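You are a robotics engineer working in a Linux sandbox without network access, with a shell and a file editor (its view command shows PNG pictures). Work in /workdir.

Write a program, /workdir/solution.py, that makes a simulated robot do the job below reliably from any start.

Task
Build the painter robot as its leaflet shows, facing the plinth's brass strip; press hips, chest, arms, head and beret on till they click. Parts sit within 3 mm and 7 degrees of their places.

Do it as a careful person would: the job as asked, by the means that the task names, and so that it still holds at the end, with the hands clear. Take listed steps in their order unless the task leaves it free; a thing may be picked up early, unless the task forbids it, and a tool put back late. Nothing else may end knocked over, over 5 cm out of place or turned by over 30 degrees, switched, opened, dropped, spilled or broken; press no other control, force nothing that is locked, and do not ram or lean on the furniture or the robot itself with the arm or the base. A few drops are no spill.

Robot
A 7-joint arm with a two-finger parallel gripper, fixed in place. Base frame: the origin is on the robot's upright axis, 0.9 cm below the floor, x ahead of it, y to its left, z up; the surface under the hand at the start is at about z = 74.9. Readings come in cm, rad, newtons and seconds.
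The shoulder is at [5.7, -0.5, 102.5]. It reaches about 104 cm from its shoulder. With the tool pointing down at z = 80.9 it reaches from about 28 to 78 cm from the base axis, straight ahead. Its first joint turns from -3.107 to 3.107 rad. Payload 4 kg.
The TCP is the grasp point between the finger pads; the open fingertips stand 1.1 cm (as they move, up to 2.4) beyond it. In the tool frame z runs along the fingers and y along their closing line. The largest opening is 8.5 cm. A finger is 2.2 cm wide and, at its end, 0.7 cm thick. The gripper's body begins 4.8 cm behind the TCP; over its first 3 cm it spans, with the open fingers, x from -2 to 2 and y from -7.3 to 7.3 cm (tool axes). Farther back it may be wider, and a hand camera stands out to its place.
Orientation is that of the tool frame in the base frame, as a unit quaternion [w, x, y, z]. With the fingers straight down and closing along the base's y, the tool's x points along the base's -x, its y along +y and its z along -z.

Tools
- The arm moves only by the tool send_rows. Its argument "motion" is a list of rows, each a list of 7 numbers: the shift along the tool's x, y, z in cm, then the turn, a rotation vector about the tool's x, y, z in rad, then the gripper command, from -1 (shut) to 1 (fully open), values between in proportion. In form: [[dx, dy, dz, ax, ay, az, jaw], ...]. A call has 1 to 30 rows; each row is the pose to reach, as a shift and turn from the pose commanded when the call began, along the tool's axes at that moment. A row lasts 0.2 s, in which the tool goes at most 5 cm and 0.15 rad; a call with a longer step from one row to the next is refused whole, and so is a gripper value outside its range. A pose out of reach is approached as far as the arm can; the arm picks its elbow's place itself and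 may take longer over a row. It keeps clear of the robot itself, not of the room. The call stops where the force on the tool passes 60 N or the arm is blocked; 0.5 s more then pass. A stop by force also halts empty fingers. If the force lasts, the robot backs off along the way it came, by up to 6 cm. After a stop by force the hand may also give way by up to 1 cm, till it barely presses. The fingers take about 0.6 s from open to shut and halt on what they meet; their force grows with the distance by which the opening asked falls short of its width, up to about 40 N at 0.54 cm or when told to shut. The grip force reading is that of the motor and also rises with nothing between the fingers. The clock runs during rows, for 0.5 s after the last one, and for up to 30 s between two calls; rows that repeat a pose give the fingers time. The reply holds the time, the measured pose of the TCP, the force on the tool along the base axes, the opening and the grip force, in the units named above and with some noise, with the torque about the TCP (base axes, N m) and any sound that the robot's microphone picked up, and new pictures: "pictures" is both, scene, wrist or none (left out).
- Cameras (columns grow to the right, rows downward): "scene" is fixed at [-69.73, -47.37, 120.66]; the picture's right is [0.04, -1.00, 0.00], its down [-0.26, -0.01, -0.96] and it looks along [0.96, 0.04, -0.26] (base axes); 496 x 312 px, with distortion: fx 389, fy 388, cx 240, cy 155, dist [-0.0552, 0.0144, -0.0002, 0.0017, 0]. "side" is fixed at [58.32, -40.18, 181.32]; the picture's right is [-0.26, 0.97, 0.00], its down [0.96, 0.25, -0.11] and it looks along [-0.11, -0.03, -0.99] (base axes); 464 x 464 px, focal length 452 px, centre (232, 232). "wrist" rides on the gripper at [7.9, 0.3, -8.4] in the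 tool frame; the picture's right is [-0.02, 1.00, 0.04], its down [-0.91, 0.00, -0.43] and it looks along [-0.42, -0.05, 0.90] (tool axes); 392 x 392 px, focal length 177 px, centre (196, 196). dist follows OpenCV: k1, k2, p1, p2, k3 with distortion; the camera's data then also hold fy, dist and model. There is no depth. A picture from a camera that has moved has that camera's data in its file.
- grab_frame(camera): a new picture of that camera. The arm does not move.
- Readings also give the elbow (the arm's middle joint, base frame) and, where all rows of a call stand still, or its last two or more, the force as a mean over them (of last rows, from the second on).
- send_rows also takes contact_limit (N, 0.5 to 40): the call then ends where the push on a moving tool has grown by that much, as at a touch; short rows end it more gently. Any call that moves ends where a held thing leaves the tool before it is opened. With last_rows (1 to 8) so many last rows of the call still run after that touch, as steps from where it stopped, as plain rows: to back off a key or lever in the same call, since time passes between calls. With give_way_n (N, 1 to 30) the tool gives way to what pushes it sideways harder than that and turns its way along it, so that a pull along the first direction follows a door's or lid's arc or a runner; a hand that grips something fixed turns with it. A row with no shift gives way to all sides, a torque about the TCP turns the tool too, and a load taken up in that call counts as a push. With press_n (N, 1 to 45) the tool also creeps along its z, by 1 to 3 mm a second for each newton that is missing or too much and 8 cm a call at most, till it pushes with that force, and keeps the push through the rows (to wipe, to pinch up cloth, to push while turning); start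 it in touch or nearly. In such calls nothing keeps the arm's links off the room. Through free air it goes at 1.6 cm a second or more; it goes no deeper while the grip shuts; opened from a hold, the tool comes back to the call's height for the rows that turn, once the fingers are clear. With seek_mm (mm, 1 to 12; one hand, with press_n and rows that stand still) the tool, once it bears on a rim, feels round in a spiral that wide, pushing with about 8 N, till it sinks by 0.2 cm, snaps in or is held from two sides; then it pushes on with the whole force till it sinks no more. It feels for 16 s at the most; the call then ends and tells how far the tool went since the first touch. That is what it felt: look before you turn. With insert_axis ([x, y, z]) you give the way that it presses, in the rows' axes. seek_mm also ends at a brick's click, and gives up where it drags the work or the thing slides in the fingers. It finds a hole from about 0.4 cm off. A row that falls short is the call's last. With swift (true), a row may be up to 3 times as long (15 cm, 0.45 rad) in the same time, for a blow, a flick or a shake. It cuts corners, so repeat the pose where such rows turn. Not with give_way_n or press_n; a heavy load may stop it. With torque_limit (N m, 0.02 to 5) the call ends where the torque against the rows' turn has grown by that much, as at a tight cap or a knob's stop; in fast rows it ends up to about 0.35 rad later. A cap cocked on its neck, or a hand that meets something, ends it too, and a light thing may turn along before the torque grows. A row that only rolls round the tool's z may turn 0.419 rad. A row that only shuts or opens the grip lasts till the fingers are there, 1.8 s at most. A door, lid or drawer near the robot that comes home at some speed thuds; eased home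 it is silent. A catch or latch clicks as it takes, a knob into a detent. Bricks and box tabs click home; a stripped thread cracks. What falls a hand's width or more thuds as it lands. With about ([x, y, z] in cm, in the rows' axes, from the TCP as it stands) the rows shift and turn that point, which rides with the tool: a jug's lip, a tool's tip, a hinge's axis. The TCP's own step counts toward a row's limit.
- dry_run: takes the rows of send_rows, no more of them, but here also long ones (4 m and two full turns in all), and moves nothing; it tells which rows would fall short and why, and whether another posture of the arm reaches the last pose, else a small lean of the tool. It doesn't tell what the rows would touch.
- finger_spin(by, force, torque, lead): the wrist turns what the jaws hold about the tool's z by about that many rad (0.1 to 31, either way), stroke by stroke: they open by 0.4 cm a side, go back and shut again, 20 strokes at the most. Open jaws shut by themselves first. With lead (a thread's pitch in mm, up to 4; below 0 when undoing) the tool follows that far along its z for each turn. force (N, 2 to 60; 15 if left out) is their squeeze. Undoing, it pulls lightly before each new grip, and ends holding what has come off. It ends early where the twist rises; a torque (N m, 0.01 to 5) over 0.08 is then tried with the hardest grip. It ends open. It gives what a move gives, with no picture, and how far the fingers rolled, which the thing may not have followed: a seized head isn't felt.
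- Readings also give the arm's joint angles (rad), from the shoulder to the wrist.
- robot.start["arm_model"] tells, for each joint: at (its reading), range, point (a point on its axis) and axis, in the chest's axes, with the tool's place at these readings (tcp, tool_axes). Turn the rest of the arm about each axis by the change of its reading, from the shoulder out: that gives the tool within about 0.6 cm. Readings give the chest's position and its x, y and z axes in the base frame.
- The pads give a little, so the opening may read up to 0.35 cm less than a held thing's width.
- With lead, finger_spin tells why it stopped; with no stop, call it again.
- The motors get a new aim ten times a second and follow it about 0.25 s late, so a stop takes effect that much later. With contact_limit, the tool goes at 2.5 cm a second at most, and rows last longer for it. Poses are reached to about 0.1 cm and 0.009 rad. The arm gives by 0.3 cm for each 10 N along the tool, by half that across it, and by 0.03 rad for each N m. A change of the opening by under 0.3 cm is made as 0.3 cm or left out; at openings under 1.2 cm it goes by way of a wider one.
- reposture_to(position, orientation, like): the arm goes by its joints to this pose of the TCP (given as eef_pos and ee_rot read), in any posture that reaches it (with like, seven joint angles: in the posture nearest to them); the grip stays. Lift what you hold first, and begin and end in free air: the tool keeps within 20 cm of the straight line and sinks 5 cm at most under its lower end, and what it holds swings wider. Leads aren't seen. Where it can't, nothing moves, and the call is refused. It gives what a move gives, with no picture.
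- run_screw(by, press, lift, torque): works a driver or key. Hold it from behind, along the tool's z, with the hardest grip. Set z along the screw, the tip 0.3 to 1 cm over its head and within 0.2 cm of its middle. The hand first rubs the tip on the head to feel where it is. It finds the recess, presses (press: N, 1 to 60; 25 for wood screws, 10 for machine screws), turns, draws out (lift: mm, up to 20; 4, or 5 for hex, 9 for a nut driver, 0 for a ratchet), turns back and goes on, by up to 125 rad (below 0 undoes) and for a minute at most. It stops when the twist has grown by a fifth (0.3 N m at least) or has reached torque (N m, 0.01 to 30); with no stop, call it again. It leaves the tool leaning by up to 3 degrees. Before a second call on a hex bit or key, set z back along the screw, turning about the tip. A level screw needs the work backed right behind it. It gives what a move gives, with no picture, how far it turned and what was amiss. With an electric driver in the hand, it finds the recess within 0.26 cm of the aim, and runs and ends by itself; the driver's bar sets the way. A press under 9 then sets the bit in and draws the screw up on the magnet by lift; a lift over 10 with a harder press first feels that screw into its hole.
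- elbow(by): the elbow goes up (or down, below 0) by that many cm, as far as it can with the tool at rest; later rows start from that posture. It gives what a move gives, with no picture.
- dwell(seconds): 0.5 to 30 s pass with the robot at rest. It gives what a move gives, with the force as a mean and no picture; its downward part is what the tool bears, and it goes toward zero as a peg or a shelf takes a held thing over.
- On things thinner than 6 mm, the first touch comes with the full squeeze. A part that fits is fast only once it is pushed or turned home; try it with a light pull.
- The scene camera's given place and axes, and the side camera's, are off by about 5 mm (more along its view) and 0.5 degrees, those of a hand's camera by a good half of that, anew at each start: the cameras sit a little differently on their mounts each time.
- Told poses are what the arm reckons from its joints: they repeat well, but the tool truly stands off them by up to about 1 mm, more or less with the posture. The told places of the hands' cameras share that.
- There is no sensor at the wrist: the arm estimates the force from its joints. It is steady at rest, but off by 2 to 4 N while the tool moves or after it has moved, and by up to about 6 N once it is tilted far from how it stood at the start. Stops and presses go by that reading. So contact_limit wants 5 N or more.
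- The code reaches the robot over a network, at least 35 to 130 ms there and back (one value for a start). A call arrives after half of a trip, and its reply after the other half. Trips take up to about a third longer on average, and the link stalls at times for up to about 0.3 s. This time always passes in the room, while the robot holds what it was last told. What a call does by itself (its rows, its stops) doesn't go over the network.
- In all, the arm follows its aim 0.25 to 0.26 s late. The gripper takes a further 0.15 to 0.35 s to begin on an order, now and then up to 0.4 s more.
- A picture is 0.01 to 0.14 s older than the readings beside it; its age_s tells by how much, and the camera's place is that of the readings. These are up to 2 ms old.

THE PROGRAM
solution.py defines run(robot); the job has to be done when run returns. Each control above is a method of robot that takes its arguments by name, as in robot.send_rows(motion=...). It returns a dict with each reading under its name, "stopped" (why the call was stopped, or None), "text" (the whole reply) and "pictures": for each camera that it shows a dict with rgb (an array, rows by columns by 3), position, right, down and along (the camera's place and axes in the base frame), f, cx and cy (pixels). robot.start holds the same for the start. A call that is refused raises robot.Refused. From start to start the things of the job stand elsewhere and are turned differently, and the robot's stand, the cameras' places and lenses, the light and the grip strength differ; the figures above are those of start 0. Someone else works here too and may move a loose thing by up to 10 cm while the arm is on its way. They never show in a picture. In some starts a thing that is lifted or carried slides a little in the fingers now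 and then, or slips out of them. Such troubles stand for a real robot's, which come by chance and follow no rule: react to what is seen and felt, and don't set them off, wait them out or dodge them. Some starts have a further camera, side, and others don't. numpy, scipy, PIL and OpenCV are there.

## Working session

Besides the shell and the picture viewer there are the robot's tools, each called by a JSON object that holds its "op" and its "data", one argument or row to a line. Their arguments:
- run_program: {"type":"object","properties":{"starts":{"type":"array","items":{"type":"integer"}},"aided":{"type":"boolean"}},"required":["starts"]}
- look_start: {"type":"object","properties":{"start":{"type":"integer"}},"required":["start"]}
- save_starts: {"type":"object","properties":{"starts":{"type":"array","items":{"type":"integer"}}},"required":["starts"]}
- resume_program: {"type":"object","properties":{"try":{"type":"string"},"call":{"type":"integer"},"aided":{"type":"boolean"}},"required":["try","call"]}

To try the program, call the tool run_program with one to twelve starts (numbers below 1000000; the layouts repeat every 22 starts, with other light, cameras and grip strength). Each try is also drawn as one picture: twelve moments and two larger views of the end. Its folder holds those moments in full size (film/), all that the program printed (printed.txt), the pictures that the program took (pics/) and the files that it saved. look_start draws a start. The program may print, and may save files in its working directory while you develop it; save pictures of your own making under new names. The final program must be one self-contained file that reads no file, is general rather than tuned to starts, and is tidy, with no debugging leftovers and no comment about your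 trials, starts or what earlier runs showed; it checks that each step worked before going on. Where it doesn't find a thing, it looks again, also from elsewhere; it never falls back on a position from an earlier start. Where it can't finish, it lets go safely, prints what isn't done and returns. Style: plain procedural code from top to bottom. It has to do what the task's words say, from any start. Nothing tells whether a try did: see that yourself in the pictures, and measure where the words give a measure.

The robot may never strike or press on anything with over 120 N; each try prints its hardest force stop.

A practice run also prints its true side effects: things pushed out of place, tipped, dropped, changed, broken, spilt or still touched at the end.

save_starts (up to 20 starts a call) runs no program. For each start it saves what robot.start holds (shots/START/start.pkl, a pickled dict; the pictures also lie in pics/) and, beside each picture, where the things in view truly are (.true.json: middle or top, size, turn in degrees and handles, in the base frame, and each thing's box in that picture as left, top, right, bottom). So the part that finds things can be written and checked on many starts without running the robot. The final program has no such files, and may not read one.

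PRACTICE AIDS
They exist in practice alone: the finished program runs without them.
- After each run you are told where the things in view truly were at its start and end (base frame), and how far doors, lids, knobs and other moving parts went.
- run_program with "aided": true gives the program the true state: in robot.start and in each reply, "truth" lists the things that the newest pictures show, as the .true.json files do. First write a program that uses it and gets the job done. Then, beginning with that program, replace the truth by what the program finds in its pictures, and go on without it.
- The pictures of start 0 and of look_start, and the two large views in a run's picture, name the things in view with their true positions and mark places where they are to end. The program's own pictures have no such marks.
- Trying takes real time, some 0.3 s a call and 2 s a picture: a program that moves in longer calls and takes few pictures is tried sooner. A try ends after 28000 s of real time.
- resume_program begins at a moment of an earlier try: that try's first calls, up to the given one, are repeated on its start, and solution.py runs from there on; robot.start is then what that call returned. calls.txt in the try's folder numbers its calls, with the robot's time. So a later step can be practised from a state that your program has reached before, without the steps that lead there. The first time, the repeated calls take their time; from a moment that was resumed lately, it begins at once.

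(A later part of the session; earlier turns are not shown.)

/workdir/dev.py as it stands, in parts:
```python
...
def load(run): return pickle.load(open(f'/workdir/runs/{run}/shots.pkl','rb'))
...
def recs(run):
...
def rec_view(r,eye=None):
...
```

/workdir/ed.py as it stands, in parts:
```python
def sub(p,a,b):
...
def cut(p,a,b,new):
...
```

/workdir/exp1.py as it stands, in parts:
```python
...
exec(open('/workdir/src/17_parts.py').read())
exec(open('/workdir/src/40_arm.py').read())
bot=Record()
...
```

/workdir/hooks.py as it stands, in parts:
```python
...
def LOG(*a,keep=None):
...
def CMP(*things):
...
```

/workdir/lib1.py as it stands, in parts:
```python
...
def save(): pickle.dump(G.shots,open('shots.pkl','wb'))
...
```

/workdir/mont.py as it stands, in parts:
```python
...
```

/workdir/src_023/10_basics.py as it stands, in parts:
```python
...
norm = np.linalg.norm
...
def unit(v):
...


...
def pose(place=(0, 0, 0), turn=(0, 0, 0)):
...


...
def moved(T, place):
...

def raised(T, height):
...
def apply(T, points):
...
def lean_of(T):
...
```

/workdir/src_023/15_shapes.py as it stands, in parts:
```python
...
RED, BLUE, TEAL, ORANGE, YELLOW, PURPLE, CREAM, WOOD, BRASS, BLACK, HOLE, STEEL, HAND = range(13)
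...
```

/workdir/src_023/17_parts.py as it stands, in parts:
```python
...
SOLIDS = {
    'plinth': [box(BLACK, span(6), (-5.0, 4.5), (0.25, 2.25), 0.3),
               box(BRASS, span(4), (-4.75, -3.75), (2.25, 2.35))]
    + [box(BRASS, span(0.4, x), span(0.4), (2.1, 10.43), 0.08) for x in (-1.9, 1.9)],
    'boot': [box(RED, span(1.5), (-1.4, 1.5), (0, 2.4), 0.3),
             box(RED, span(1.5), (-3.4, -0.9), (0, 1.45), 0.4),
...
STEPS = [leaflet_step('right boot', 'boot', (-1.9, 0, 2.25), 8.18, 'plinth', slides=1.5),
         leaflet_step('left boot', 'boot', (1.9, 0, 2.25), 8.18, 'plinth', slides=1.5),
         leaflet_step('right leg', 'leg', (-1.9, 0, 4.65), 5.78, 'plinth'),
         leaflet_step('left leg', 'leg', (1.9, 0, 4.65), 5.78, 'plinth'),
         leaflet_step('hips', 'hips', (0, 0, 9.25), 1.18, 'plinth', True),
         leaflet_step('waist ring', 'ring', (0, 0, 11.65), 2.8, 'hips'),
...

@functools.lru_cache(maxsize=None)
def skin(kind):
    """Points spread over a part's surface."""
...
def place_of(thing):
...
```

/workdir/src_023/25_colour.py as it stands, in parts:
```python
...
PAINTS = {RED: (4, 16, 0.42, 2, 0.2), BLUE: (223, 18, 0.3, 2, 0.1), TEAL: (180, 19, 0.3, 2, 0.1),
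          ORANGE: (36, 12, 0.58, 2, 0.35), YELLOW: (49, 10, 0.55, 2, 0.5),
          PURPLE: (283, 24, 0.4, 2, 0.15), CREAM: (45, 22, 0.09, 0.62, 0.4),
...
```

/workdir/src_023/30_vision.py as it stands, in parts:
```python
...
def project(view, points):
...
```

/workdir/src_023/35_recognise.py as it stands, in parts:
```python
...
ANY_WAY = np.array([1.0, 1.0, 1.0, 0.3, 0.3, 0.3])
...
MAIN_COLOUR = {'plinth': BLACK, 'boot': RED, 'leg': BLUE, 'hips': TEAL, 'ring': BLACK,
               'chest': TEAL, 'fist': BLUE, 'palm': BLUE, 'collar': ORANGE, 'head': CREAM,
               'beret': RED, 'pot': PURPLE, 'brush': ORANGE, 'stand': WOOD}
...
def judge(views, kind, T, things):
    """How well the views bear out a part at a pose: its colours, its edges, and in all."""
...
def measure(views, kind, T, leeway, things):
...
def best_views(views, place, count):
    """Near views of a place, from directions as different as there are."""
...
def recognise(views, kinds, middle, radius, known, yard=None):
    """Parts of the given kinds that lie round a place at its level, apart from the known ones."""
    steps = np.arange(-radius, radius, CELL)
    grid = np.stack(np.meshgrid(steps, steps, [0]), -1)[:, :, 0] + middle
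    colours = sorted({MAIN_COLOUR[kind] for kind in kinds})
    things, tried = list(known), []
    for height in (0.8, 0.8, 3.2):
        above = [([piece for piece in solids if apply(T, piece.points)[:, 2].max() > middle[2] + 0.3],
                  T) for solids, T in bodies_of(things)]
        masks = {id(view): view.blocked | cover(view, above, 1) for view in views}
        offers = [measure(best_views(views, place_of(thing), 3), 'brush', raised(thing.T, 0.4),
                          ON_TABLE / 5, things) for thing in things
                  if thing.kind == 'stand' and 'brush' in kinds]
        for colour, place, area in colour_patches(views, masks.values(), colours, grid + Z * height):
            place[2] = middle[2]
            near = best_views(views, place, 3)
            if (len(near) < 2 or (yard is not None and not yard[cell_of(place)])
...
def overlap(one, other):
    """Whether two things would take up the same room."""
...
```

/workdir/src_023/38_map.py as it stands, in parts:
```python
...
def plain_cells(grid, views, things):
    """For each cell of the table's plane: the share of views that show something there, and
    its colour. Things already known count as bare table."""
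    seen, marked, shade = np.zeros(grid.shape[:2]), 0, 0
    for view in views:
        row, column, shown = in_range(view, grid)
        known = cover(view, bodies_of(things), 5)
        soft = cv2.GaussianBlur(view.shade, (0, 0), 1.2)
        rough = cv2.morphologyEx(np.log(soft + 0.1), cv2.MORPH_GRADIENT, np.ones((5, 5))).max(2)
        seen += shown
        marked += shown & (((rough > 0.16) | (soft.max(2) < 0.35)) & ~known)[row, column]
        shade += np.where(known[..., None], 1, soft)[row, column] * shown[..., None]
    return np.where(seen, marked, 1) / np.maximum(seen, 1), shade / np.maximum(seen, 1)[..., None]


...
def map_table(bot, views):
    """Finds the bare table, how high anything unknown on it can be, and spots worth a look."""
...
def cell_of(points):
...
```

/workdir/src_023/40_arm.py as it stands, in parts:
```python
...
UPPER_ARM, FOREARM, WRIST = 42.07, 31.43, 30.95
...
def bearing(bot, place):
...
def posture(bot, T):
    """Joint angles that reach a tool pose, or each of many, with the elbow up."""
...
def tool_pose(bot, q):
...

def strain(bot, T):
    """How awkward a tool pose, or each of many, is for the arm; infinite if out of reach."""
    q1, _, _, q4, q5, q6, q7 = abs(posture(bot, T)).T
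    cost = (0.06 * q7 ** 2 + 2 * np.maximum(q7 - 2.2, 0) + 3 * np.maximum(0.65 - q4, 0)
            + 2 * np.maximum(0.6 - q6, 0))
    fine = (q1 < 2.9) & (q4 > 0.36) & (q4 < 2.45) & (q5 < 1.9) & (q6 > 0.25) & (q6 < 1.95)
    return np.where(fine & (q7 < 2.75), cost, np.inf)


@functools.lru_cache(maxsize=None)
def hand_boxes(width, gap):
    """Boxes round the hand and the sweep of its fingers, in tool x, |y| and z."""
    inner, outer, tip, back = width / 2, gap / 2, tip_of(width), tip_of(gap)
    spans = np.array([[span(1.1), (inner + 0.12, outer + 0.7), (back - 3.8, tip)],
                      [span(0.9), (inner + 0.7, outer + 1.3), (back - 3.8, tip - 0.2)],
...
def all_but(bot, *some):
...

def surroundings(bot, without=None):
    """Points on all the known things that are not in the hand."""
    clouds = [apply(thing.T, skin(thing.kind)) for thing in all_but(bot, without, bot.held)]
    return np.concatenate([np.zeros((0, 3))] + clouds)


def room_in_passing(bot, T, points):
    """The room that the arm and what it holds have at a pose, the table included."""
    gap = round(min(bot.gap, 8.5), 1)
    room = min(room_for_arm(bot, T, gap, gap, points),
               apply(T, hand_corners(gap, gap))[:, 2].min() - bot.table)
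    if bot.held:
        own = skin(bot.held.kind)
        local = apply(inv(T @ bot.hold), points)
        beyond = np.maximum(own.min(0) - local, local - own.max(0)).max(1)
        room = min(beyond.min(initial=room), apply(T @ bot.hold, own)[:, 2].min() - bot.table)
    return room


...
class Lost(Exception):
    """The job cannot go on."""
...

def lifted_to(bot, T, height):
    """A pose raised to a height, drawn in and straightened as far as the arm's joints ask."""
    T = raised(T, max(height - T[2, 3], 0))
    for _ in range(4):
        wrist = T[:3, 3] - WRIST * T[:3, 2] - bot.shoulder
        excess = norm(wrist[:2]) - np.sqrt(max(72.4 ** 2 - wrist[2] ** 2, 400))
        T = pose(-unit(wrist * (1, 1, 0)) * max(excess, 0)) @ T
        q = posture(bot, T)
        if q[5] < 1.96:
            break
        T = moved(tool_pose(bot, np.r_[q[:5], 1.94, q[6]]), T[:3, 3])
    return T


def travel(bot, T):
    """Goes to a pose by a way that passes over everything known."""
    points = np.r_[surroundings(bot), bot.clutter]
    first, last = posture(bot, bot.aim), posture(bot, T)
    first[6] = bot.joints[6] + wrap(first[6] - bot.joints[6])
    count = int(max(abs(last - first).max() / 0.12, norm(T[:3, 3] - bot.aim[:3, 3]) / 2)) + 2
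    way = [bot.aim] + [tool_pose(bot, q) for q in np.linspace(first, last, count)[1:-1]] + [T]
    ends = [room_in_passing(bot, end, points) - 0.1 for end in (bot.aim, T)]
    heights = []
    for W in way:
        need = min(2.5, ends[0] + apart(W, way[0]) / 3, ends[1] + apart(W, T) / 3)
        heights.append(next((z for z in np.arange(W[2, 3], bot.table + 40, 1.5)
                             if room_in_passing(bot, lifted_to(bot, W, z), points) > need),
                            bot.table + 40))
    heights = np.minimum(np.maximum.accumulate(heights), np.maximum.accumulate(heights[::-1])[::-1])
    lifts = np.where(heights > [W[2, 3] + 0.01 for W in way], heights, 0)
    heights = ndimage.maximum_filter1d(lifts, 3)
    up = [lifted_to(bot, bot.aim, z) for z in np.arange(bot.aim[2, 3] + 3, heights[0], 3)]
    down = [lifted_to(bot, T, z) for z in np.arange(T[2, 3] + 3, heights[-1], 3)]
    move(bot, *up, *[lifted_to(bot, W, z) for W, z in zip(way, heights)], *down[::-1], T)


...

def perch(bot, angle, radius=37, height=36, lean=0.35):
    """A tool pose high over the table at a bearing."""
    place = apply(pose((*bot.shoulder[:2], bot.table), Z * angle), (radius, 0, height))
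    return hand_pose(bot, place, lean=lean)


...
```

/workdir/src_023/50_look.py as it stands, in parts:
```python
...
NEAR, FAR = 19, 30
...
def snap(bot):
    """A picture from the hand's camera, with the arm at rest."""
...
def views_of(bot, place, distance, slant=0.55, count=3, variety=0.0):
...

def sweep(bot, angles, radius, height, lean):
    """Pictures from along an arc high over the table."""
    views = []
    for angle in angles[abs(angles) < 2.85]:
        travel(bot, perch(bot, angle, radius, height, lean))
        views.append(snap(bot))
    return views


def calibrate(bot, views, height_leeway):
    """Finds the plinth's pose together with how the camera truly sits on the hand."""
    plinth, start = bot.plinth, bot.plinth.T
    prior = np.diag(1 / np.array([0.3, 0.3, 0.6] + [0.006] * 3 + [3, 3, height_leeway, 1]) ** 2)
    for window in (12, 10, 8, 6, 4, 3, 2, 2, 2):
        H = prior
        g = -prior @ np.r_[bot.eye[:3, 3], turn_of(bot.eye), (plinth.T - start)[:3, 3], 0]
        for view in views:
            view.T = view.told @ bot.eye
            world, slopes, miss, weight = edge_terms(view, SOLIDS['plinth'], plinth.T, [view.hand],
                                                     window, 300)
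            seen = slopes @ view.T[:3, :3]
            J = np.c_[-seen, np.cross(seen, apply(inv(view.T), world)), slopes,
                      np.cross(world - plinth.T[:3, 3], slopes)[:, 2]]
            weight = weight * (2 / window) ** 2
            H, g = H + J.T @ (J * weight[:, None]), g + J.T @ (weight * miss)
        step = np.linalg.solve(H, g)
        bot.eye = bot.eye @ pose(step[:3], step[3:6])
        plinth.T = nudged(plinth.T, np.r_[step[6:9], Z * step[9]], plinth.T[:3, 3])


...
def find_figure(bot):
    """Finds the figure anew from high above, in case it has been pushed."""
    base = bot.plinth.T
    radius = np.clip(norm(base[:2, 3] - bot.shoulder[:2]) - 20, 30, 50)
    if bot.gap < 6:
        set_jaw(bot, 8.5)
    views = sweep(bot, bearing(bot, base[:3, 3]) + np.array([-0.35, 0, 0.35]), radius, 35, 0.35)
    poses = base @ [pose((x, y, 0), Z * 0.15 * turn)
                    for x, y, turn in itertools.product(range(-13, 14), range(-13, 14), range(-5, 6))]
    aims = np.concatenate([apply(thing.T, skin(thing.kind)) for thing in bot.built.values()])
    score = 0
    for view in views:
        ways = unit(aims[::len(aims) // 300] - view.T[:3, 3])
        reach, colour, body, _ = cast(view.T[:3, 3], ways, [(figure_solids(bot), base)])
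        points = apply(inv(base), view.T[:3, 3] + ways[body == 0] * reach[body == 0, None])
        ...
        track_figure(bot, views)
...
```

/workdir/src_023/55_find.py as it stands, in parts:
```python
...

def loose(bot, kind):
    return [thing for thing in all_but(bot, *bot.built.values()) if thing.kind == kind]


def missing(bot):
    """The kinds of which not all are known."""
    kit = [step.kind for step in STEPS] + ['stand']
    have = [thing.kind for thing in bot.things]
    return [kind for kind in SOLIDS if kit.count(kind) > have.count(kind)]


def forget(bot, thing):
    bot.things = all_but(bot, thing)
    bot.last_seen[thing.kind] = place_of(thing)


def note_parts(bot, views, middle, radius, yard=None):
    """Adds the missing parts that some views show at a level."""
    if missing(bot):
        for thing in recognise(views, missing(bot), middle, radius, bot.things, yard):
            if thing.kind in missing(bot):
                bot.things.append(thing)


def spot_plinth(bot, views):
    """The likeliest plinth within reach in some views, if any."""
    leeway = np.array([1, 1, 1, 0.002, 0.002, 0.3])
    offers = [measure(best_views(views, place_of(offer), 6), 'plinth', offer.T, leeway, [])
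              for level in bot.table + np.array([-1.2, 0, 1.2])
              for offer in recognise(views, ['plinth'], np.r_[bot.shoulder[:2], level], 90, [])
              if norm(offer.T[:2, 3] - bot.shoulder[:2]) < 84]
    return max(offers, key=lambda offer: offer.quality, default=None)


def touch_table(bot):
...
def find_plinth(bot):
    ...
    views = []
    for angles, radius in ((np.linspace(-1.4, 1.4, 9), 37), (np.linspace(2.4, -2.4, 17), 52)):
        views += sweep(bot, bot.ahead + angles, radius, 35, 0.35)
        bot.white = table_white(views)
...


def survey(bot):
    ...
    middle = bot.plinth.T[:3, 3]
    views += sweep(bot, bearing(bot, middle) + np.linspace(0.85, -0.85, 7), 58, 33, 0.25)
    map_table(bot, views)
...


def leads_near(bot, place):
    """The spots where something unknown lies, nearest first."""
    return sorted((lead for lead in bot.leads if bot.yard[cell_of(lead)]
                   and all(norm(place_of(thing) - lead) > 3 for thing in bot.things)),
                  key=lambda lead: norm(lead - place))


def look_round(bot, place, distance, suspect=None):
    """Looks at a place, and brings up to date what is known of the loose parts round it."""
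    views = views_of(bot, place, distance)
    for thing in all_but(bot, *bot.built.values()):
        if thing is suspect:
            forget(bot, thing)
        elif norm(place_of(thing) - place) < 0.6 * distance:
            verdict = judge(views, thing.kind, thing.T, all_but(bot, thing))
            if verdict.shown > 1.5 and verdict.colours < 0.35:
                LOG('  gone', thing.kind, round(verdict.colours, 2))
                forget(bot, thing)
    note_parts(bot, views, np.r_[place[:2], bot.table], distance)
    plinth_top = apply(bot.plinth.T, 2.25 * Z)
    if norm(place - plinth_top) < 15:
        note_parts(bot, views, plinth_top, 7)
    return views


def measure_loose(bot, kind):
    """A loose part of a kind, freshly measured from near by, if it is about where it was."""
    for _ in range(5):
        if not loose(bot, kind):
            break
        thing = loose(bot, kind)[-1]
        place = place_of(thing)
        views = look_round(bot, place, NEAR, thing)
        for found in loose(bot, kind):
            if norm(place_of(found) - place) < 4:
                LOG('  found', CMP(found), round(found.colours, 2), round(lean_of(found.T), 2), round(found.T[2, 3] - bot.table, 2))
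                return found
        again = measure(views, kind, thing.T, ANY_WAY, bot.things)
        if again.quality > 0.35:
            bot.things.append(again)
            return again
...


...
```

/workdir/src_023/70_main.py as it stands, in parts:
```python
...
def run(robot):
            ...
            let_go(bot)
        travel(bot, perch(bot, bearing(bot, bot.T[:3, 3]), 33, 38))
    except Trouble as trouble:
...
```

```bash
cd /workdir
cat > e.py <<'E'
from ed import *
cut('40_arm.py','def strain','@functools','''def strain(bot, T):
    """How awkward a tool pose, or each of many, is for the arm; infinite if out of reach.

    The upper arm has to lean outwards: when it stands upright, the shoulder can spin round.
    """
    q1, q2, _, q4, q5, q6, q7 = posture(bot, T).T
    cost = (0.06 * q7 ** 2 + 2 * np.maximum(abs(q7) - 2.2, 0) + 3 * np.maximum(0.65 - q4, 0)
            + 2 * np.maximum(0.6 - q6, 0) + 2 * np.maximum(0.3 - q2, 0))
    fine = ((-2.9 < q1) & (q1 < 2.1) & (q2 > 0.15) & (0.36 < q4) & (q4 < 2.45) & (abs(q5) < 1.9)
            & (0.25 < q6) & (q6 < 1.95) & (abs(q7) < 2.75))
    return np.where(fine, cost, np.inf)


''')
cut('40_arm.py','def surroundings','def room_in_passing','''def surroundings(bot, without=None):
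    """Points on all the known things that are not in the hand, and under whatever overhangs."""
    clouds = [apply(thing.T, skin(thing.kind)) for thing in all_but(bot, without, bot.held)]
    points = np.concatenate([np.zeros((0, 3))] + clouds)
    high = points[np.argsort(-points[:, 2])[:(points[:, 2] > bot.table + 8).sum()]]
    tops = high[np.unique(np.round(high[:, :2] / 0.4) @ (1000, 1), return_index=True)[1]]
    under = tops[:, None] - Z * np.arange(2, 28, 2)[:, None]
    return np.r_[points, under[under[..., 2] > bot.table + 2.5]]


''')
cut('40_arm.py','def lifted_to','def travel','''def lifted_to(bot, T, height):
    """A pose raised to a height, shifted and straightened as far as the arm's joints ask."""
    T = raised(T, max(height - T[2, 3], 0))
    for _ in range(4):
        wrist = T[:3, 3] - WRIST * T[:3, 2] - bot.shoulder
        nearest = 7.5 + np.sqrt(max(FOREARM ** 2 - (wrist[2] - 41.4) ** 2, 0))
        farthest = np.sqrt(max(72.4 ** 2 - wrist[2] ** 2, nearest ** 2))
        radius = norm(wrist[:2])
        T = pose(unit(wrist * (1, 1, 0)) * (np.clip(radius, nearest, farthest) - radius)) @ T
        q = posture(bot, T)
        if q[5] < 1.96:
            break
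        T = moved(tool_pose(bot, np.r_[q[:5], 1.94, q[6]]), T[:3, 3])
    return T


''')
sub('40_arm.py','def perch(bot, angle, radius=37, height=36, lean=0.35):','def perch(bot, angle, radius=46, height=36, lean=0.2):')
cut('50_look.py','def sweep','def calibrate','''def sweep(bot, angles, radius, lean):
    """Pictures from along an arc high over the table."""
    views = []
    for tool in (perch(bot, angle, radius, 33, lean) for angle in angles):
        if np.isfinite(strain(bot, tool)):
            travel(bot, tool)
            views.append(snap(bot))
    return views


''')
sub('50_look.py','radius = np.clip(norm(base[:2, 3] - bot.shoulder[:2]) - 20, 30, 50)','radius = 62 if norm(base[:2, 3] - bot.shoulder[:2]) < 56 else 46')
sub('50_look.py','np.array([-0.35, 0, 0.35]), radius, 35, 0.35)','np.array([-0.3, 0, 0.3]), radius, 0.2)')
sub('55_find.py','''    for angles, radius in ((np.linspace(-1.4, 1.4, 9), 37), (np.linspace(2.4, -2.4, 17), 52)):
        views += sweep(bot, bot.ahead + angles, radius, 35, 0.35)''','''    for angles, radius in ((np.linspace(-1.4, 1.4, 10), 47), (np.linspace(2.4, -2.4, 19), 58)):
        views += sweep(bot, bot.ahead + angles, radius, 0.25)''')
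sub('55_find.py','np.linspace(0.85, -0.85, 7), 58, 33, 0.25)','np.linspace(0.85, -0.85, 7), 65, 0.25)')
sub('25_colour.py','ORANGE: (36, 12, 0.58, 2, 0.35), YELLOW: (49, 10, 0.55, 2, 0.5)','ORANGE: (36, 12, 0.48, 2, 0.35), YELLOW: (49, 10, 0.46, 2, 0.5)')
open('src/25_colour.py','a').write('''

def roughness(view, size):
    """How much the colour changes round each pixel."""
    soft = np.log(cv2.GaussianBlur(view.shade, (0, 0), 1.2) + 0.1)
    return cv2.morphologyEx(soft, cv2.MORPH_GRADIENT, np.ones((size, size))).max(2)


def mute_backdrop(view):
    """Keeps wide, plain areas that run out of the picture from passing for the warm paints."""
    smooth = ndimage.binary_opening(roughness(view, 3) < 0.05)
    seeds = ndimage.binary_erosion(smooth, iterations=8)
    seeds[20:-20, 20:-20] = False
    backdrop = ndimage.binary_dilation(ndimage.binary_propagation(seeds, mask=smooth), iterations=3)
    view.like[[CREAM, WOOD, ORANGE, YELLOW, BRASS]] *= ~backdrop
''')
sub('38_map.py','''        rough = cv2.morphologyEx(np.log(soft + 0.1), cv2.MORPH_GRADIENT, np.ones((5, 5))).max(2)
''','')
sub('38_map.py','(((rough > 0.16) | (soft.max(2) < 0.35)) & ~known)[row, column]','(((roughness(view, 5) > 0.16) | (soft.max(2) < 0.35)) & ~known)[row, column]')
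sub('35_recognise.py','''    things, tried = list(known), []
''','''    things, tried = list(known), []
    for view in views:
        mute_backdrop(view)
''')
cut('55_find.py','def loose','def spot_plinth','''def loose(bot, kind):
    return [thing for thing in all_but(bot, *bot.built.values()) if thing.kind == kind]


def doubtful(bot):
    """The loose things that the pictures bore out only poorly."""
    return [thing for thing in all_but(bot, *bot.built.values())
            if thing.quality < (0.3 if thing.kind in ('pot', 'brush', 'stand') else 0.42)]


def missing(bot):
    """The kinds of which not all are known for sure."""
    kit = [step.kind for step in STEPS] + ['stand']
    have = [thing.kind for thing in all_but(bot, *doubtful(bot))]
    return [kind for kind in SOLIDS if kit.count(kind) > have.count(kind)]


def forget(bot, thing):
    if not any(thing is other for other in doubtful(bot)):
        bot.last_seen[thing.kind] = place_of(thing)
    bot.things = all_but(bot, thing)


def note_parts(bot, views, middle, radius, yard=None):
    """Adds the missing parts that some views show at a level."""
    if missing(bot):
        for thing in recognise(views, missing(bot), middle, radius, bot.things, yard):
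            if thing.kind in missing(bot):
                bot.things.append(thing)
    wanted = missing(bot)
    bot.things = all_but(bot, *[thing for thing in doubtful(bot) if thing.kind not in wanted])


''')
cut('55_find.py','def leads_near',None,'''def leads_near(bot, place):
    """The spots within reach where something unknown lies, nearest first."""
    return sorted((lead for lead in bot.leads
                   if bot.yard[cell_of(lead)] and norm((lead - bot.shoulder)[:2]) < 92
                   and all(norm(place_of(thing) - lead) > 3 for thing in bot.things)),
                  key=lambda lead: norm(lead - place))


def look_round(bot, place, distance, suspect=None):
    """Looks at a place, and brings up to date what is known of the loose parts round it."""
    views = views_of(bot, place, distance)
    for thing in all_but(bot, *bot.built.values()):
        if thing is suspect:
            forget(bot, thing)
        elif norm(place_of(thing) - place) < 0.6 * distance:
            verdict = judge(views, thing.kind, thing.T, all_but(bot, thing))
            if verdict.shown > 1.5 and verdict.colours < 0.35:
                LOG('  gone', thing.kind, round(verdict.colours, 2))
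                forget(bot, thing)
    note_parts(bot, views, np.r_[place[:2], bot.table], distance)
    plinth_top = apply(bot.plinth.T, 2.25 * Z)
    if norm(place - plinth_top) < 15:
        note_parts(bot, views, plinth_top, 7)
    if suspect and suspect.kind in missing(bot):
        again = measure(views, suspect.kind, suspect.T, ANY_WAY, all_but(bot, *doubtful(bot)))
        rivals = [thing for thing in all_but(bot, *bot.built.values()) if overlap(again, thing)]
        if again.quality > max([0.3] + [rival.quality for rival in rivals]):
            bot.things = all_but(bot, *rivals) + [again]
    LOG('  round', place.round(), [(t.kind, round(t.quality, 2), place_of(t).round().tolist()) for t in doubtful(bot)], missing(bot))


def measure_loose(bot, kind, visited):
    """Looks from near by at the likely parts of a kind, till one proves to be such a part."""
    for _ in range(6):
        fresh = [thing for thing in loose(bot, kind)
                 if all(norm(place_of(thing) - place) > 4 for place in visited)]
        if not fresh:
            break
        thing = max(fresh, key=lambda thing: thing.quality + 0.1 * thing.T[2, 3])
        visited.append(place_of(thing))
        look_round(bot, visited[-1], NEAR, thing)
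        for found in all_but(bot, *bot.built.values(), *doubtful(bot)):
            if found.kind == kind and norm(place_of(found) - visited[-1]) <= 4:
                LOG('  found', CMP(found), round(found.colours, 2), round(lean_of(found.T), 2), round(found.T[2, 3] - bot.table, 2))
                return found
    return None


def search(bot, kind):
    """Looks for a part farther and farther afield, pausing before each look."""
    yield
    plinth = bot.plinth.T[:3, 3]
    last = np.r_[bot.last_seen.get(kind, plinth)[:2], bot.table]
    for place in (last, plinth):
        LOG('  look far', place.round())
        look_round(bot, place + Z, FAR)
        yield
    for inner, outer, lean in ((47, 68, 0.25), (40, 58, 0.0)):
        LOG('  new survey')
        angles = bearing(bot, plinth) + np.linspace(-1.2, 1.2, 9)
        views = sweep(bot, angles, inner, lean) + sweep(bot, angles[::-1], outer, 0.3)
        note_parts(bot, views, plinth, 80, bot.yard)
        map_table(bot, views)
        yield
        for lead in leads_near(bot, last)[:10]:
            look_round(bot, lead + Z, NEAR + 3)
            yield


def locate(bot, kind):
    """A loose part of a kind, freshly measured; failing a sure one, the likeliest."""
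    visited = []
    for _ in search(bot, kind):
        thing = measure_loose(bot, kind, visited)
        if thing:
            return thing
    if not loose(bot, kind):
        raise Lost('the %s was not found' % kind)
    return max(loose(bot, kind), key=lambda thing: thing.quality)
''')
sub('70_main.py','perch(bot, bearing(bot, bot.T[:3, 3]), 33, 38)','perch(bot, bearing(bot, bot.T[:3, 3]), 46, 40)')
E
python e.py; cat tplan.py; grep -h "found.* q0.[234]" runs/0{19,20,23}_start*/log.txt | grep -v "pot\|brush"; cat src/17_parts.py
```

```text
from dev import *
from scipy.spatial import Delaunay
for s in map(int,sys.argv[1:]):
    L=layout(s)
    bot=Record(shoulder=np.array([6,0,102.47]),held=None,failed_grips=[],clutter=np.zeros((0,3)),things=[Record(kind=KIND[t['name']],T=true_pose(t)) for t in L if t['name'] in KIND])
    bot.built={'plinth':bot.things[0]}; bot.plinth=bot.things[0]; bot.home=bot.plinth.T; bot.table=bot.things[0].T[2,3]
    g=np.mgrid[-20:100:2,-90:90:2].reshape(2,-1).T; g=g[Delaunay([t.T[:2,3] for t in bot.things]).find_simplex(g)>=0]; bot.bare=np.c_[g,np.full(len(g),10.)]
    out=[];t0=time.time(); p=plan_plinth(bot)
    if p: bot.things[0].T=p.goal
    for st in STEPS:
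        th=[t for t in bot.things if t.kind==st.kind and not any(t is b for b in bot.built.values())][0]
        o=''
        try:
            for i in range(5):
                p=plan_grip(bot,th,st); th.T=p.goal
                if i==0: c=p.cost
                o+='(%.0f,%.0f)'%(np.degrees(PI-lean_of(p.tool)),np.degrees(PI-lean_of(p.goal@inv(p.hold))))
                if p.final: break
        except Trouble: o+='FAIL';c=99
        if o!='(0,0)' or c>4: out.append('%s%.1f'%(st.kind,c)+o)
        th.T=seat_of(bot,st); bot.built[st.name]=th
    print(s,'%.0fs'%(time.time()-t0),' '.join(out),flush=True)
  found collar q0.22 0.58 1.51 3.49 #202
  found chest q0.25 0.87 1.59 2.74 #111
  found palm q0.39 0.83 3.03 2.1 #147
  found beret q0.44 0.88 0.0 0.07 #192

# ---------------------------------------------------------------- the kit


def arm_solids(hand):
    return [box(BLUE, span(1.1), span(1.2), (0, 2.0), 0.3),
            box(BLUE, span(0.8), (-4.4, -0.6), (0, 1.6), 0.3),
            box(HOLE, span(0.44), span(0.44), (-0.005, 0))] + hand


def bore(radius, height):
    return [drum(HOLE, radius, -0.005, 0), drum(HOLE, radius, height, height + 0.005)]


IN_FIST, ON_PALM = pose((0, -5.4, 0)), pose((0, -5.8, 0))
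SOLIDS = {
    'plinth': [box(BLACK, span(6), (-5.0, 4.5), (0.25, 2.25), 0.3),
               box(BRASS, span(4), (-4.75, -3.75), (2.25, 2.35))]
    + [box(BRASS, span(0.4, x), span(0.4), (2.1, 10.43), 0.08) for x in (-1.9, 1.9)],
    'boot': [box(RED, span(1.5), (-1.4, 1.5), (0, 2.4), 0.3),
             box(RED, span(1.5), (-3.4, -0.9), (0, 1.45), 0.4),
             box(CREAM, span(1.5), (-3.4, -1.3), (0, 0.2)),
             box(HOLE, span(0.42), span(0.42), (-0.005, 0)),
             box(HOLE, span(0.42), span(0.42), (2.4, 2.405))],
    'leg': [lathe(BLUE, [(1.17, 0), (1.23, 0.1), (1.23, 1.7)]),
            lathe(BLUE, [(1.05, 1.7), (1.3, 2.3), (1.05, 2.9)]),
            lathe(BLUE, [(1.23, 2.9), (1.23, 4.5), (1.17, 4.6)])] + bore(0.62, 4.6),
    'hips': [box(TEAL, span(3.5), span(1.8), (0, 2.4), 0.3),
             box(TEAL, span(0.5), span(0.5), (2.0, 5.2), 0.08),
             box(ORANGE, span(0.9), (-1.82, -1.8), (0.65, 1.75))]
    + [box(HOLE, span(0.43, x), span(0.43), (-0.005, 0)) for x in (-1.9, 1.9)],
    'ring': [lathe(BLACK, [(1.6, 0), (1.7, 0.2), (1.7, 1.4), (1.6, 1.6)])],
    'chest': [box(TEAL, span(2.9), span(2.1), (0, 5.2), 0.38),
              box(TEAL, span(0.5), span(0.5), (5.0, 7.4), 0.08),
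              box(TEAL, span(5.4), span(1.1), (2.0, 3.2), 0.2),
              box(CREAM, span(1.6), (-2.12, -2.1), (1.45, 3.95)),
              box(HOLE, span(0.53), span(0.53), (-0.005, 0))]
    + [box(TEAL, span(0.4, x), span(0.4), (3.0, 4.28), 0.08) for x in (-4.3, 4.3)],
    'fist': arm_solids([drum(ORANGE, 1.2, 0, 1.75, IN_FIST),
                        drum(HOLE, 0.42, 1.75, 1.755, IN_FIST)]),
    'palm': arm_solids([drum(CREAM, 1.4, 0, 0.77, ON_PALM), drum(CREAM, 0.35, 0.5, 1.4, ON_PALM)]),
    'collar': [lathe(ORANGE, [(1.76, 0), (1.8, 0.82), (1.0, 1.0)])] + bore(0.74, 1.0),
    'head': [box(CREAM, span(2.4), span(2.0), (0, 4.05), 0.38),
             drum(ORANGE, 0.8, -2.7, 2.7, pose((0, 0, 2.16), Y * PI / 2)),
             drum(CREAM, 0.45, 3.5, 4.8), box(BLACK, span(2.0), (-2.02, -2.0), (0.8, 3.45)),
             box(HOLE, span(0.53), span(0.53), (-0.005, 0))],
    'beret': [lathe(RED, [(2.4, 0), (2.5, 0.9), (1.5, 1.5), (0.3, 1.7)]), drum(RED, 0.2, 1.5, 2.2)],
    'pot': [drum(PURPLE, 1.1, 0, 2.4), drum(YELLOW, 0.9, 2.4, 2.405), drum(HOLE, 0.42, -0.005, 0)],
    'brush': [drum(ORANGE, 0.38, 0, 1.55), drum(ORANGE, 0.65, 1.55, 4.35),
              drum(STEEL, 0.65, 4.35, 5.45), lathe(YELLOW, [(0.6, 5.45), (0.7, 6.05), (0.05, 7.6)])],
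    'stand': [drum(WOOD, 2.0, 0, 2.0), drum(HOLE, 0.42, 2.0, 2.005)]}


# Where the jaws can hold a part: point, closing axis, width, and the cost of using that grip
# on the table and on the figure.
NEVER = np.inf
ARM_GRIPS = [((0, -3.45, 0.8), X, 1.6, 0, 0), ((0, -2.6, 0.8), X, 1.6, 0, NEVER),
             ((0, 0, 1.0), X, 2.2, 0.3, NEVER), ((0, -2.7, 0.8), Z, 1.6, 0, NEVER)]
GRIPS = {
    'plinth': [((0, 0, 8.0), unit(X + roll * Z), 4.6 + abs(roll) * 2, abs(roll) * 30, NEVER)
               for roll in (0, -0.06, 0.06)],
    'boot': [((0, -0.95, 0.75), Y, 4.9, 0, 0), ((0, -0.2, 1.15), X, 3.0, 0, NEVER),
             ((0, 0, 1.2), Z, 2.4, 0, NEVER)],
    'leg': [((0, 0, 3.3), X, 2.45, 0, 0), ((0, 0, 2.3), Z, 4.6, 0.3, NEVER)],
    'hips': [((0, 0, 1.2), Y, 3.6, 0, 0), ((0, 0, 1.2), X, 7.0, 0.1, 0.1),
             ((0, 0, 3.9), X, 1.0, 0.3, 1), ((0, 0, 2.6), Z, 5.2, 0.3, NEVER)],
    'ring': [((0, 0, 0.8), X, 3.35, 0, 0), ((0, 0, 0.8), Z, 1.6, 0, NEVER)],
    'chest': [((0, 0, 3.7), Y, 4.2, 0, 0), ((0, 0, 6.5), X, 1.0, 0.2, 1),
              ((0, 0, 0.75), X, 5.8, 0.3, NEVER), ((1.8, 0, 2.6), Z, 5.2, 0.1, NEVER),
              ((-1.8, 0, 2.6), Z, 5.2, 0.1, NEVER)],
    'fist': ARM_GRIPS + [((0, -2.7, 0.8), Y, 7.75, 0.8, NEVER)],
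    'palm': ARM_GRIPS,
    'collar': [((0, 0, 0.48), X, 3.5, 0, 0), ((0, 0, 0.5), Z, 1.0, 0, NEVER)],
    'head': [((0, 0, 2.3), Y, 4.0, 0, 0), ((0, 0, 2.2), X, 5.4, 0.2, 0.3),
             ((0, 0, 2.4), Z, 4.8, 0.3, NEVER)],
    'beret': [((0, 0, 0.48), X, 4.9, 0, 0), ((0, 0, 1.1), Z, 2.2, 1, NEVER)],
    'pot': [((0, 0, 1.3), X, 2.2, 0, 0), ((0, 0, 1.1), X, 2.2, 0.1, NEVER),
            ((0, 0, 1.2), Z, 2.4, 0, NEVER)],
    'brush': [((0, 0, 4.0), X, 1.3, 0, 0)]}
ROUND = ('leg', 'ring', 'collar', 'beret', 'pot', 'brush', 'stand')
FRONT_MARKED = ('hips', 'chest', 'head')
EITHER_WAY_UP = {'leg': 4.6, 'ring': 1.6, 'collar': 1.0}


def leaflet_step(name, kind, seat, depth, onto, clicks=False, slides=0.0):
    """A part's seat on the plinth, how deep it goes on, and the step whose part carries it."""
    return Record(name=name, kind=kind, seat=pose(seat), depth=depth, onto=onto, clicks=clicks,
                  slides=slides)


STEPS = [leaflet_step('right boot', 'boot', (-1.9, 0, 2.25), 8.18, 'plinth', slides=1.5),
         leaflet_step('left boot', 'boot', (1.9, 0, 2.25), 8.18, 'plinth', slides=1.5),
         leaflet_step('right leg', 'leg', (-1.9, 0, 4.65), 5.78, 'plinth'),
         leaflet_step('left leg', 'leg', (1.9, 0, 4.65), 5.78, 'plinth'),
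         leaflet_step('hips', 'hips', (0, 0, 9.25), 1.18, 'plinth', True),
         leaflet_step('waist ring', 'ring', (0, 0, 11.65), 2.8, 'hips'),
         leaflet_step('chest', 'chest', (0, 0, 13.33), 1.12, 'hips', True),
         leaflet_step('arm with the fist', 'fist', (-4.3, 0, 16.53), 1.08, 'chest', True),
         leaflet_step('arm with the flat hand', 'palm', (4.3, 0, 16.53), 1.08, 'chest', True),
         leaflet_step('collar', 'collar', (0, 0, 18.53), 2.2, 'chest'),
         leaflet_step('head', 'head', (0, 0, 19.58), 1.2, 'chest', True),
         leaflet_step('beret', 'beret', (0, 0, 23.6), 0.75, 'head', True),
         leaflet_step('paint pot', 'pot', (4.3, -5.8, 17.3), 0.63, 'arm with the flat hand'),
         leaflet_step('brush', 'brush', (-4.3, -5.4, 16.73), 1.55, 'arm with the fist')]


@functools.lru_cache(maxsize=None)
def skin(kind):
    """Points spread over a part's surface."""
    clouds = []
    for piece in SOLIDS[kind]:
        if piece.half.min() > 0.02:
            axes = [np.linspace(-h, h, int(h / 0.3) + 2) for h in piece.half]
            grid = np.stack(np.meshgrid(*axes), -1).reshape(-1, 3)
            grid = grid[np.isclose(abs(grid), piece.half).any(1)] + piece.middle
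            for _ in range(3):
                beyond = grid @ piece.planes[:, :3].T + piece.planes[:, 3]
                grid -= piece.planes[beyond.argmax(1), :3] * np.maximum(beyond.max(1), 0)[:, None]
            clouds.append(grid)
    return np.concatenate(clouds)


@functools.lru_cache(maxsize=None)
def centre_of(kind):
    return np.average([piece.middle for piece in SOLIDS[kind]], axis=0,
                      weights=[piece.half.prod() for piece in SOLIDS[kind]])


def place_of(thing):
    return apply(thing.T, centre_of(thing.kind))


@functools.lru_cache(maxsize=None)
def rests(kind):
    """The ways a part can lie with its centre over the origin, upright first."""
    points = np.concatenate([piece.points for piece in SOLIDS[kind] if piece.half.min() > 0.02])
    points = points - centre_of(kind)
    hull = ConvexHull(points)
    faces = np.unique(np.round(hull.equations, 4), axis=0)
    found = [Record(T=pose(-centre_of(kind) * (1, 1, 0)), firm=kind != 'brush')]
    for face in faces[np.argsort(-faces[:, 3])] if kind not in ('plinth', 'stand') else []:
        up = -unit(face[:3])
        around = unit(np.cross(up, unit(hull.points[hull.vertices]) + 1e-3))
        rise = [(-(unit(up + lean * around) @ points.T).min(1)).min() + face[3]
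                for lean in (0.08, 0.4)]
        if kind in ROUND:
            up = np.array([0, norm(up[:2]), abs(up[2]) if kind in EITHER_WAY_UP else up[2]])
        if rise[0] > -1e-3 and all(up @ rest.T[2, :3] < 0.94 for rest in found):
            T = spin(unit(np.cross(up, Z) + 1e-6 * X), np.arccos(np.clip(up[2], -1, 1)))
            found.append(Record(T=pose(-Z * face[3]) @ T @ pose(-centre_of(kind)),
                                firm=rise[1] > -0.01))
    return found
```

```bash
cd /workdir && cat > e.py <<'E'
from ed import *
cut('55_find.py','def doubtful','def missing','''def is_sure(thing):
    """Whether the pictures bore a thing out so well that it can be nothing else."""
    telling = thing.colours > 0.8 and MAIN_COLOUR[thing.kind] in (RED, BLUE, TEAL)
    return telling or thing.quality > (0.3 if thing.kind in ('pot', 'brush', 'stand') else 0.42)


def doubtful(bot):
    return [thing for thing in all_but(bot, *bot.built.values()) if not is_sure(thing)]


''')
sub('55_find.py','    if not any(thing is other for other in doubtful(bot)):\n','    if is_sure(thing):\n')
sub('55_find.py','''        rivals = [thing for thing in all_but(bot, *bot.built.values()) if overlap(again, thing)]
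        if again.quality > max([0.3] + [rival.quality for rival in rivals]):
''','''        rivals = [thing for thing in doubtful(bot) if overlap(again, thing)]
        if again.quality > max([0.3] + [rival.quality for rival in rivals]) and not any(
                overlap(again, thing) for thing in all_but(bot, *rivals)):
''')
sub('55_find.py','''                 if all(norm(place_of(thing) - place) > 4 for place in visited)]''','''                 if is_sure(thing) or all(norm(place_of(thing) - place) > 4 for place in visited)]''')
sub('55_find.py','thing.quality + 0.1 * thing.T[2, 3])','thing.quality + 0.3 * place_of(thing)[2])')
sub('55_find.py','''        for found in all_but(bot, *bot.built.values(), *doubtful(bot)):
            if found.kind == kind and norm(''','''        for found in loose(bot, kind):
            if is_sure(found) and norm(''')
E
python e.py; cat > tdet2.py <<'E'
from dev import *
for run in sys.argv[1:]:
    R=recs(run); b=Record(**R[33]['bot']); 
    vs=[rec_view(r|{'bot':r['bot']|{'white':b.white}},b.eye)[0] for r in R[:25]]
    old={}
    for t in b.things: old.setdefault(t.kind,[]).append(t)
    f=recognise(vs,list(SOLIDS)[1:],b.plinth.T[:3,3],70,[b.plinth],b.yard)
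    o=[]
    for t in f:
        m=[x for x in old.get(t.kind,[]) if norm(place_of(x)-place_of(t))<2]
        if not m: o.append('NEW-%s %.2f %s'%(t.kind,t.quality,place_of(t).round()))
        elif t.kind in('head','collar','stand','brush','pot','fist','palm'): o.append('%s %.2f(%.2f)'%(t.kind[:3],t.quality,m[0].quality))
    o+=['LOST-%s %.2f'%(x.kind,x.quality) for x in b.things[1:] if not any(x.kind==t.kind and norm(place_of(x)-place_of(t))<2 for t in f) and x.kind!='boot']
    print(run[-2:],' '.join(o),flush=True)
E
export OMP_NUM_THREADS=1; (python tdet2.py 023_start{49,53,61,62,59} 019_start42 020_start{45,50} > o1.txt; python tplan.py 0 1 2 3 4 5 6 7 8 9 10 | grep -v hardest >> o1.txt) & (python tdet2.py 023_start{46,48,52,77} 020_start{54,60,63,65} >o2.txt; python tplan.py 11 12 13 14 15 16 17 18 19 20 21 | grep -v hardest >> o2.txt); wait; cat o1.txt o2.txt
```

```text
49 col 0.77(0.67) pal 0.73(0.73) fis 0.72(0.68) NEW-head 0.60 [ -7. -51.  75.] bru 0.57(0.62) pot 0.57(0.53) NEW-ring 0.39 [ 94. -54.  75.] sta 0.32(0.34) NEW-ring 0.23 [ 91. -55.  75.] LOST-head 0.23
53 hea 0.67(0.67) pal 0.62(0.62) sta 0.61(0.61) bru 0.53(0.45) NEW-palm 0.48 [73. -5. 75.] pot 0.45(0.43) NEW-ring 0.36 [116.  -5.  76.] NEW-stand 0.34 [67. 11. 75.] NEW-ring 0.28 [121.  29.  76.] NEW-ring 0.25 [123.  28.  76.]
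61 col 0.82(0.74) fis 0.78(0.78) NEW-boot 0.75 [ 73. -22.  75.] pal 0.72(0.73) bru 0.70(0.63) hea 0.68(0.67) sta 0.57(0.57) pot 0.44(0.51) NEW-ring 0.31 [101. -45.  76.]
62 col 0.87(0.85) pal 0.80(0.79) NEW-boot 0.75 [ 65. -25.  74.] fis 0.74(0.70) hea 0.64(0.63) pot 0.62(0.60) sta 0.56(0.55) bru 0.52(0.43) NEW-ring 0.36 [102.   3.  75.] NEW-fist 0.35 [100.  14.  77.] NEW-fist 0.30 [103.  15.  74.] NEW-ring 0.28 [99. -9. 75.]
59 fis 0.73(0.70) NEW-boot 0.66 [78. -5. 75.] col 0.64(0.55) hea 0.61(0.63) bru 0.58(0.58) pal 0.57(0.45) sta 0.47(0.46) pot 0.43(0.42) NEW-ring 0.33 [124.  28.  76.] NEW-ring 0.32 [117.  21.  75.] NEW-ring 0.28 [111. -57.  75.] NEW-ring 0.27 [115.  20.  76.] NEW-ring 0.25 [116.  -5.  76.] NEW-collar 0.24 [ 29. -57.  76.] NEW-ring 0.24 [119.  17.  76.] NEW-ring 0.24 [123.  18.  75.] NEW-boot 0.22 [124.  25.  76.] NEW-ring 0.22 [110. -55.  76.]
0 9s boot9.6(20,20)(0,0) hips13.5(0,0)(40,50) chest16.8(10,10)(50,40)(0,0)
1 5s hips14.4(0,0)(40,50)(0,0) chest16.0(0,0)(50,40)(0,0) palm4.6(0,0) collar4.3(0,0)
2 3s hips11.0(40,50)(0,0) chest10.2(50,40)(0,0) fist4.3(0,0) palm5.7(10,10)
3 4s hips11.4(40,50)(0,0) chest15.2(0,0)(50,40)(0,0) beret4.3(0,0)
4 4s boot5.0(10,10) hips14.1(0,0)(50,40) chest9.8(40,50)(0,0) palm4.6(0,0)
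5 5s boot4.8(10,10) hips11.1(40,50)(0,0) chest15.5(0,0)(50,40)(0,0) fist4.0(0,0) collar5.2(10,10)
6 5s boot6.8(0,0)(0,0) boot8.3(10,10)(0,0) leg1.3(10,10) leg2.1(10,10) hips13.4(0,0)(50,40) chest15.7(0,0)(50,40)(0,0) head2.8(10,10)
7 4s hips10.4(40,50) chest10.2(50,40)(0,0) fist10.3(20,20)(0,0) palm5.6(10,10) pot3.8(10,10)
8 4s boot4.5(10,10) hips11.6(40,50)(0,0) chest15.5(0,0)(50,40)(0,0)
9 4s hips9.8(50,40) chest16.4(0,0)(50,40)(0,0)
10 6s boot3.6(10,10) hips13.5(0,0)(50,40) chest17.5(20,20)(50,40)(0,0) fist4.3(0,0) palm11.5(10,10)(10,10) collar5.8(10,10) pot3.4(10,10) brush2.4(10,10)
46 col 0.77(0.78) pal 0.74(0.74) NEW-boot 0.72 [ 47. -16.  74.] hea 0.68(0.67) fis 0.66(0.70) sta 0.54(0.55) bru 0.42(0.36) NEW-head 0.32 [125.  43.  76.] NEW-ring 0.30 [116.  20.  75.] pot 0.26(0.24)
48 col 0.77(0.71) pal 0.77(0.79) fis 0.67(0.65) hea 0.65(0.63) NEW-boot 0.63 [79. -2. 75.] sta 0.52(0.55) bru 0.52(0.44) NEW-palm 0.45 [117.  21.  75.] NEW-beret 0.31 [116.   5.  76.] pot 0.31(0.30) NEW-ring 0.30 [114.   6.  75.]
52 fis 0.82(0.79) pal 0.70(0.70) col 0.67(0.58) sta 0.58(0.58) bru 0.51(0.44) hea 0.49(0.64) NEW-ring 0.27 [100.   1.  76.] NEW-ring 0.22 [105.  -0.  76.]
77 col 0.77(0.68) fis 0.76(0.78) hea 0.63(0.59) pal 0.60(0.62) bru 0.51(0.42) sta 0.43(0.45) NEW-ring 0.42 [ 70. -37.  74.] NEW-ring 0.33 [121.  14.  75.] NEW-ring 0.29 [ 72. -40.  74.] NEW-ring 0.27 [ 69. -45.  75.] NEW-ring 0.26 [123.  16.  75.] pot 0.25(0.25)
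54 NEW-boot 0.80 [ 45. -62.  75.] col 0.74(0.65) pal 0.68(0.68) sta 0.61(0.61) bru 0.59(0.53) hea 0.55(0.62) fis 0.52(0.48) pot 0.42(0.40)
60 col 0.86(0.82) NEW-boot 0.82 [ 31. -18.  74.] fis 0.79(0.75) pal 0.76(0.78) hea 0.66(0.65) bru 0.64(0.67) sta 0.47(0.48) pot 0.36(0.34) NEW-ring 0.36 [128. -10.  75.] NEW-ring 0.32 [138. -13.  75.] NEW-ring 0.30 [135. -12.  75.] NEW-ring 0.24 [ 16. -24.  75.]
63 fis 0.78(0.77) hea 0.77(0.78) NEW-boot 0.77 [ 51. -43.  74.] pal 0.73(0.74) bru 0.67(0.64) col 0.64(0.63) sta 0.60(0.60) pot 0.53(0.52) NEW-boot 0.30 [104.  -2.  74.] NEW-ring 0.28 [127.  -2.  74.] NEW-collar 0.27 [133. -29.  74.] NEW-ring 0.24 [116. -22.  74.] NEW-ring 0.24 [124. -28.  74.] NEW-ring 0.23 [114. -11.  75.]
65 col 0.88(0.86) hea 0.83(0.83) fis 0.78(0.73) pal 0.76(0.76) NEW-boot 0.74 [ 33. -44.  75.] sta 0.64(0.65) bru 0.55(0.46) pot 0.36(0.30) NEW-stand 0.25 [   1. -106.   75.] NEW-ring 0.23 [ 78. -66.  76.]
plinth plan 4.2 -0.42 0.5 1.6 9.17
plinth plan 4.2 -0.42 1 3.1 8.86
11 25s boot9.7(10,10)(10,10) leg1.5(10,10) hips11.7(40,50)(0,0) ring4.0(10,10) chest10.1(50,40)(10,10) palm16.1(30,30) collar5.3(10,10) head2.5(10,10) beret5.7(10,10) pot5.0(20,20)
12 5s boot6.6(20,20) hips15.1(10,10)(40,50)(0,0) chest16.3(0,0)(40,50)(0,0) fist4.7(10,10) palm4.4(0,0) head1.5(10,10) beret6.1(20,20) pot3.2(10,10)
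13 4s hips9.2(50,40) chest15.1(0,0)(50,40)(0,0) palm4.6(0,0) brush1.4(10,10)
14 4s boot6.4(0,0)(0,0) hips9.5(50,40) chest15.4(0,0)(50,40)(0,0)
15 4s boot3.8(10,10) leg4.7(30,30) hips11.3(40,50)(0,0) chest15.1(0,0)(50,40)(0,0)
16 14s boot4.7(10,10) boot4.3(0,0) leg1.5(10,10) hips9.2(50,40) chest16.5(0,0)(50,40) palm11.9(0,0)(20,20) collar6.0(10,10) head2.1(10,10) beret5.5(10,10) pot6.7(20,20) brush2.0(10,10)
17 4s boot4.6(0,0) hips13.2(10,10)(50,40) chest9.7(40,50)(0,0) collar4.6(0,0)
18 9s hips12.8(10,10)(50,40) chest9.8(40,50)(0,0) collar5.9(10,10)
19 16s hips11.7(40,50)(0,0) chest15.9(0,0)(50,40)(0,0) collar8.4(20,20) head3.3(20,20) beret5.2(10,10) pot7.0(20,20) brush1.4(10,10)
20 3s boot4.2(0,0) chest15.7(0,0)(50,40)(0,0)
21 9s leg2.6(20,20) hips14.4(0,0)(40,50)(0,0) chest19.5(30,30)(40,50)(0,0) collar5.7(0,0) beret7.2(20,20) brush1.4(10,10)Traceback (most recent call last):
  File "/workdir/tdet2.py", line 7, in <module>
    f=recognise(vs,list(SOLIDS)[1:],b.plinth.T[:3,3],70,[b.plinth],b.yard)
                                    ^^^^^^^^
AttributeError: 'types.SimpleNamespace' object has no attribute 'plinth'
```

```bash
cd /workdir && cat > t.py <<'E'
from dev import *
from PIL import Image
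res=pickle.load(open('cols.pkl','rb'))
for c,n in ((ORANGE,'O'),(CREAM,'C'),(WOOD,'W'),(YELLOW,'Y')):
    M=[];S=[]
    for run,w,o in res:
        if c in o:
            h,s,v=cv2.cvtColor((o[c]/w).astype('float32')[None],cv2.COLOR_RGB2HSV)[0].T; M+=list(o[c].max(1)); S+=list(s)
    M=np.array(M);S=np.array(S)
    print(n,' '.join('%d:%s'%(a,(100*np.percentile(S[(M>=a)&(M<a+25)],[5,50,95])).astype(int)) for a in range(6,255,25) if ((M>=a)&(M<a+25)).sum()>10))
ims=[]
for run in ('023_start46','023_start77','023_start48','023_start53'):
    R=recs(run); b=Record(**R[33]['bot']); t=[t for t in b.things if t.kind=='pot'][0]; P=place_of(t)
    vs=[rec_view(r|{'bot':r['bot']|{'white':b.white}},b.eye)[0] for r in R[:25]]
    row=[]
    for v in best_views(vs,P,3):
        px=project(v,P[None])[0][0].round().astype(int)
        pad=lambda a:np.pad(a,((16,16),(16,16),(0,0)))[px[1]:px[1]+32,px[0]:px[0]+32]
        row+= [cv2.resize(pad((255*(v.rgb/255)**0.6).astype('uint8')),None,fx=6,fy=6,interpolation=cv2.INTER_NEAREST),cv2.resize(pad(np.dstack([v.like[PURPLE],v.like[YELLOW],v.like[BLACK]])),None,fx=6,fy=6,interpolation=cv2.INTER_NEAREST)]
    ims.append(np.hstack(row))
Image.fromarray(np.vstack(ims)).save('pics/m.png')
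E
OMP_NUM_THREADS=1 python t.py
```

```text
O 6:[65 90 99] 31:[42 91 99] 56:[54 86 99] 81:[49 87 99] 106:[52 85 99] 131:[61 80 99] 156:[64 80 95] 181:[63 79 94] 206:[63 78 92] 231:[61 77 92]
C 6:[35 86 99] 31:[26 51 81] 56:[26 43 66] 81:[21 34 53] 106:[17 27 41] 131:[13 20 30] 156:[11 17 24] 181:[11 16 21] 206:[10 15 20] 231:[11 16 20]
W 6:[72 88 99] 31:[50 78 99] 56:[40 64 86] 81:[34 56 76] 106:[27 46 75] 131:[24 34 52] 156:[24 32 42] 181:[24 31 39] 206:[22 31 40] 231:[22 31 41]
Y 81:[52 81 99] 106:[52 86 99] 131:[55 84 99] 156:[59 82 99] 181:[53 81 99] 206:[61 83 97] 231:[50 79 98]
```

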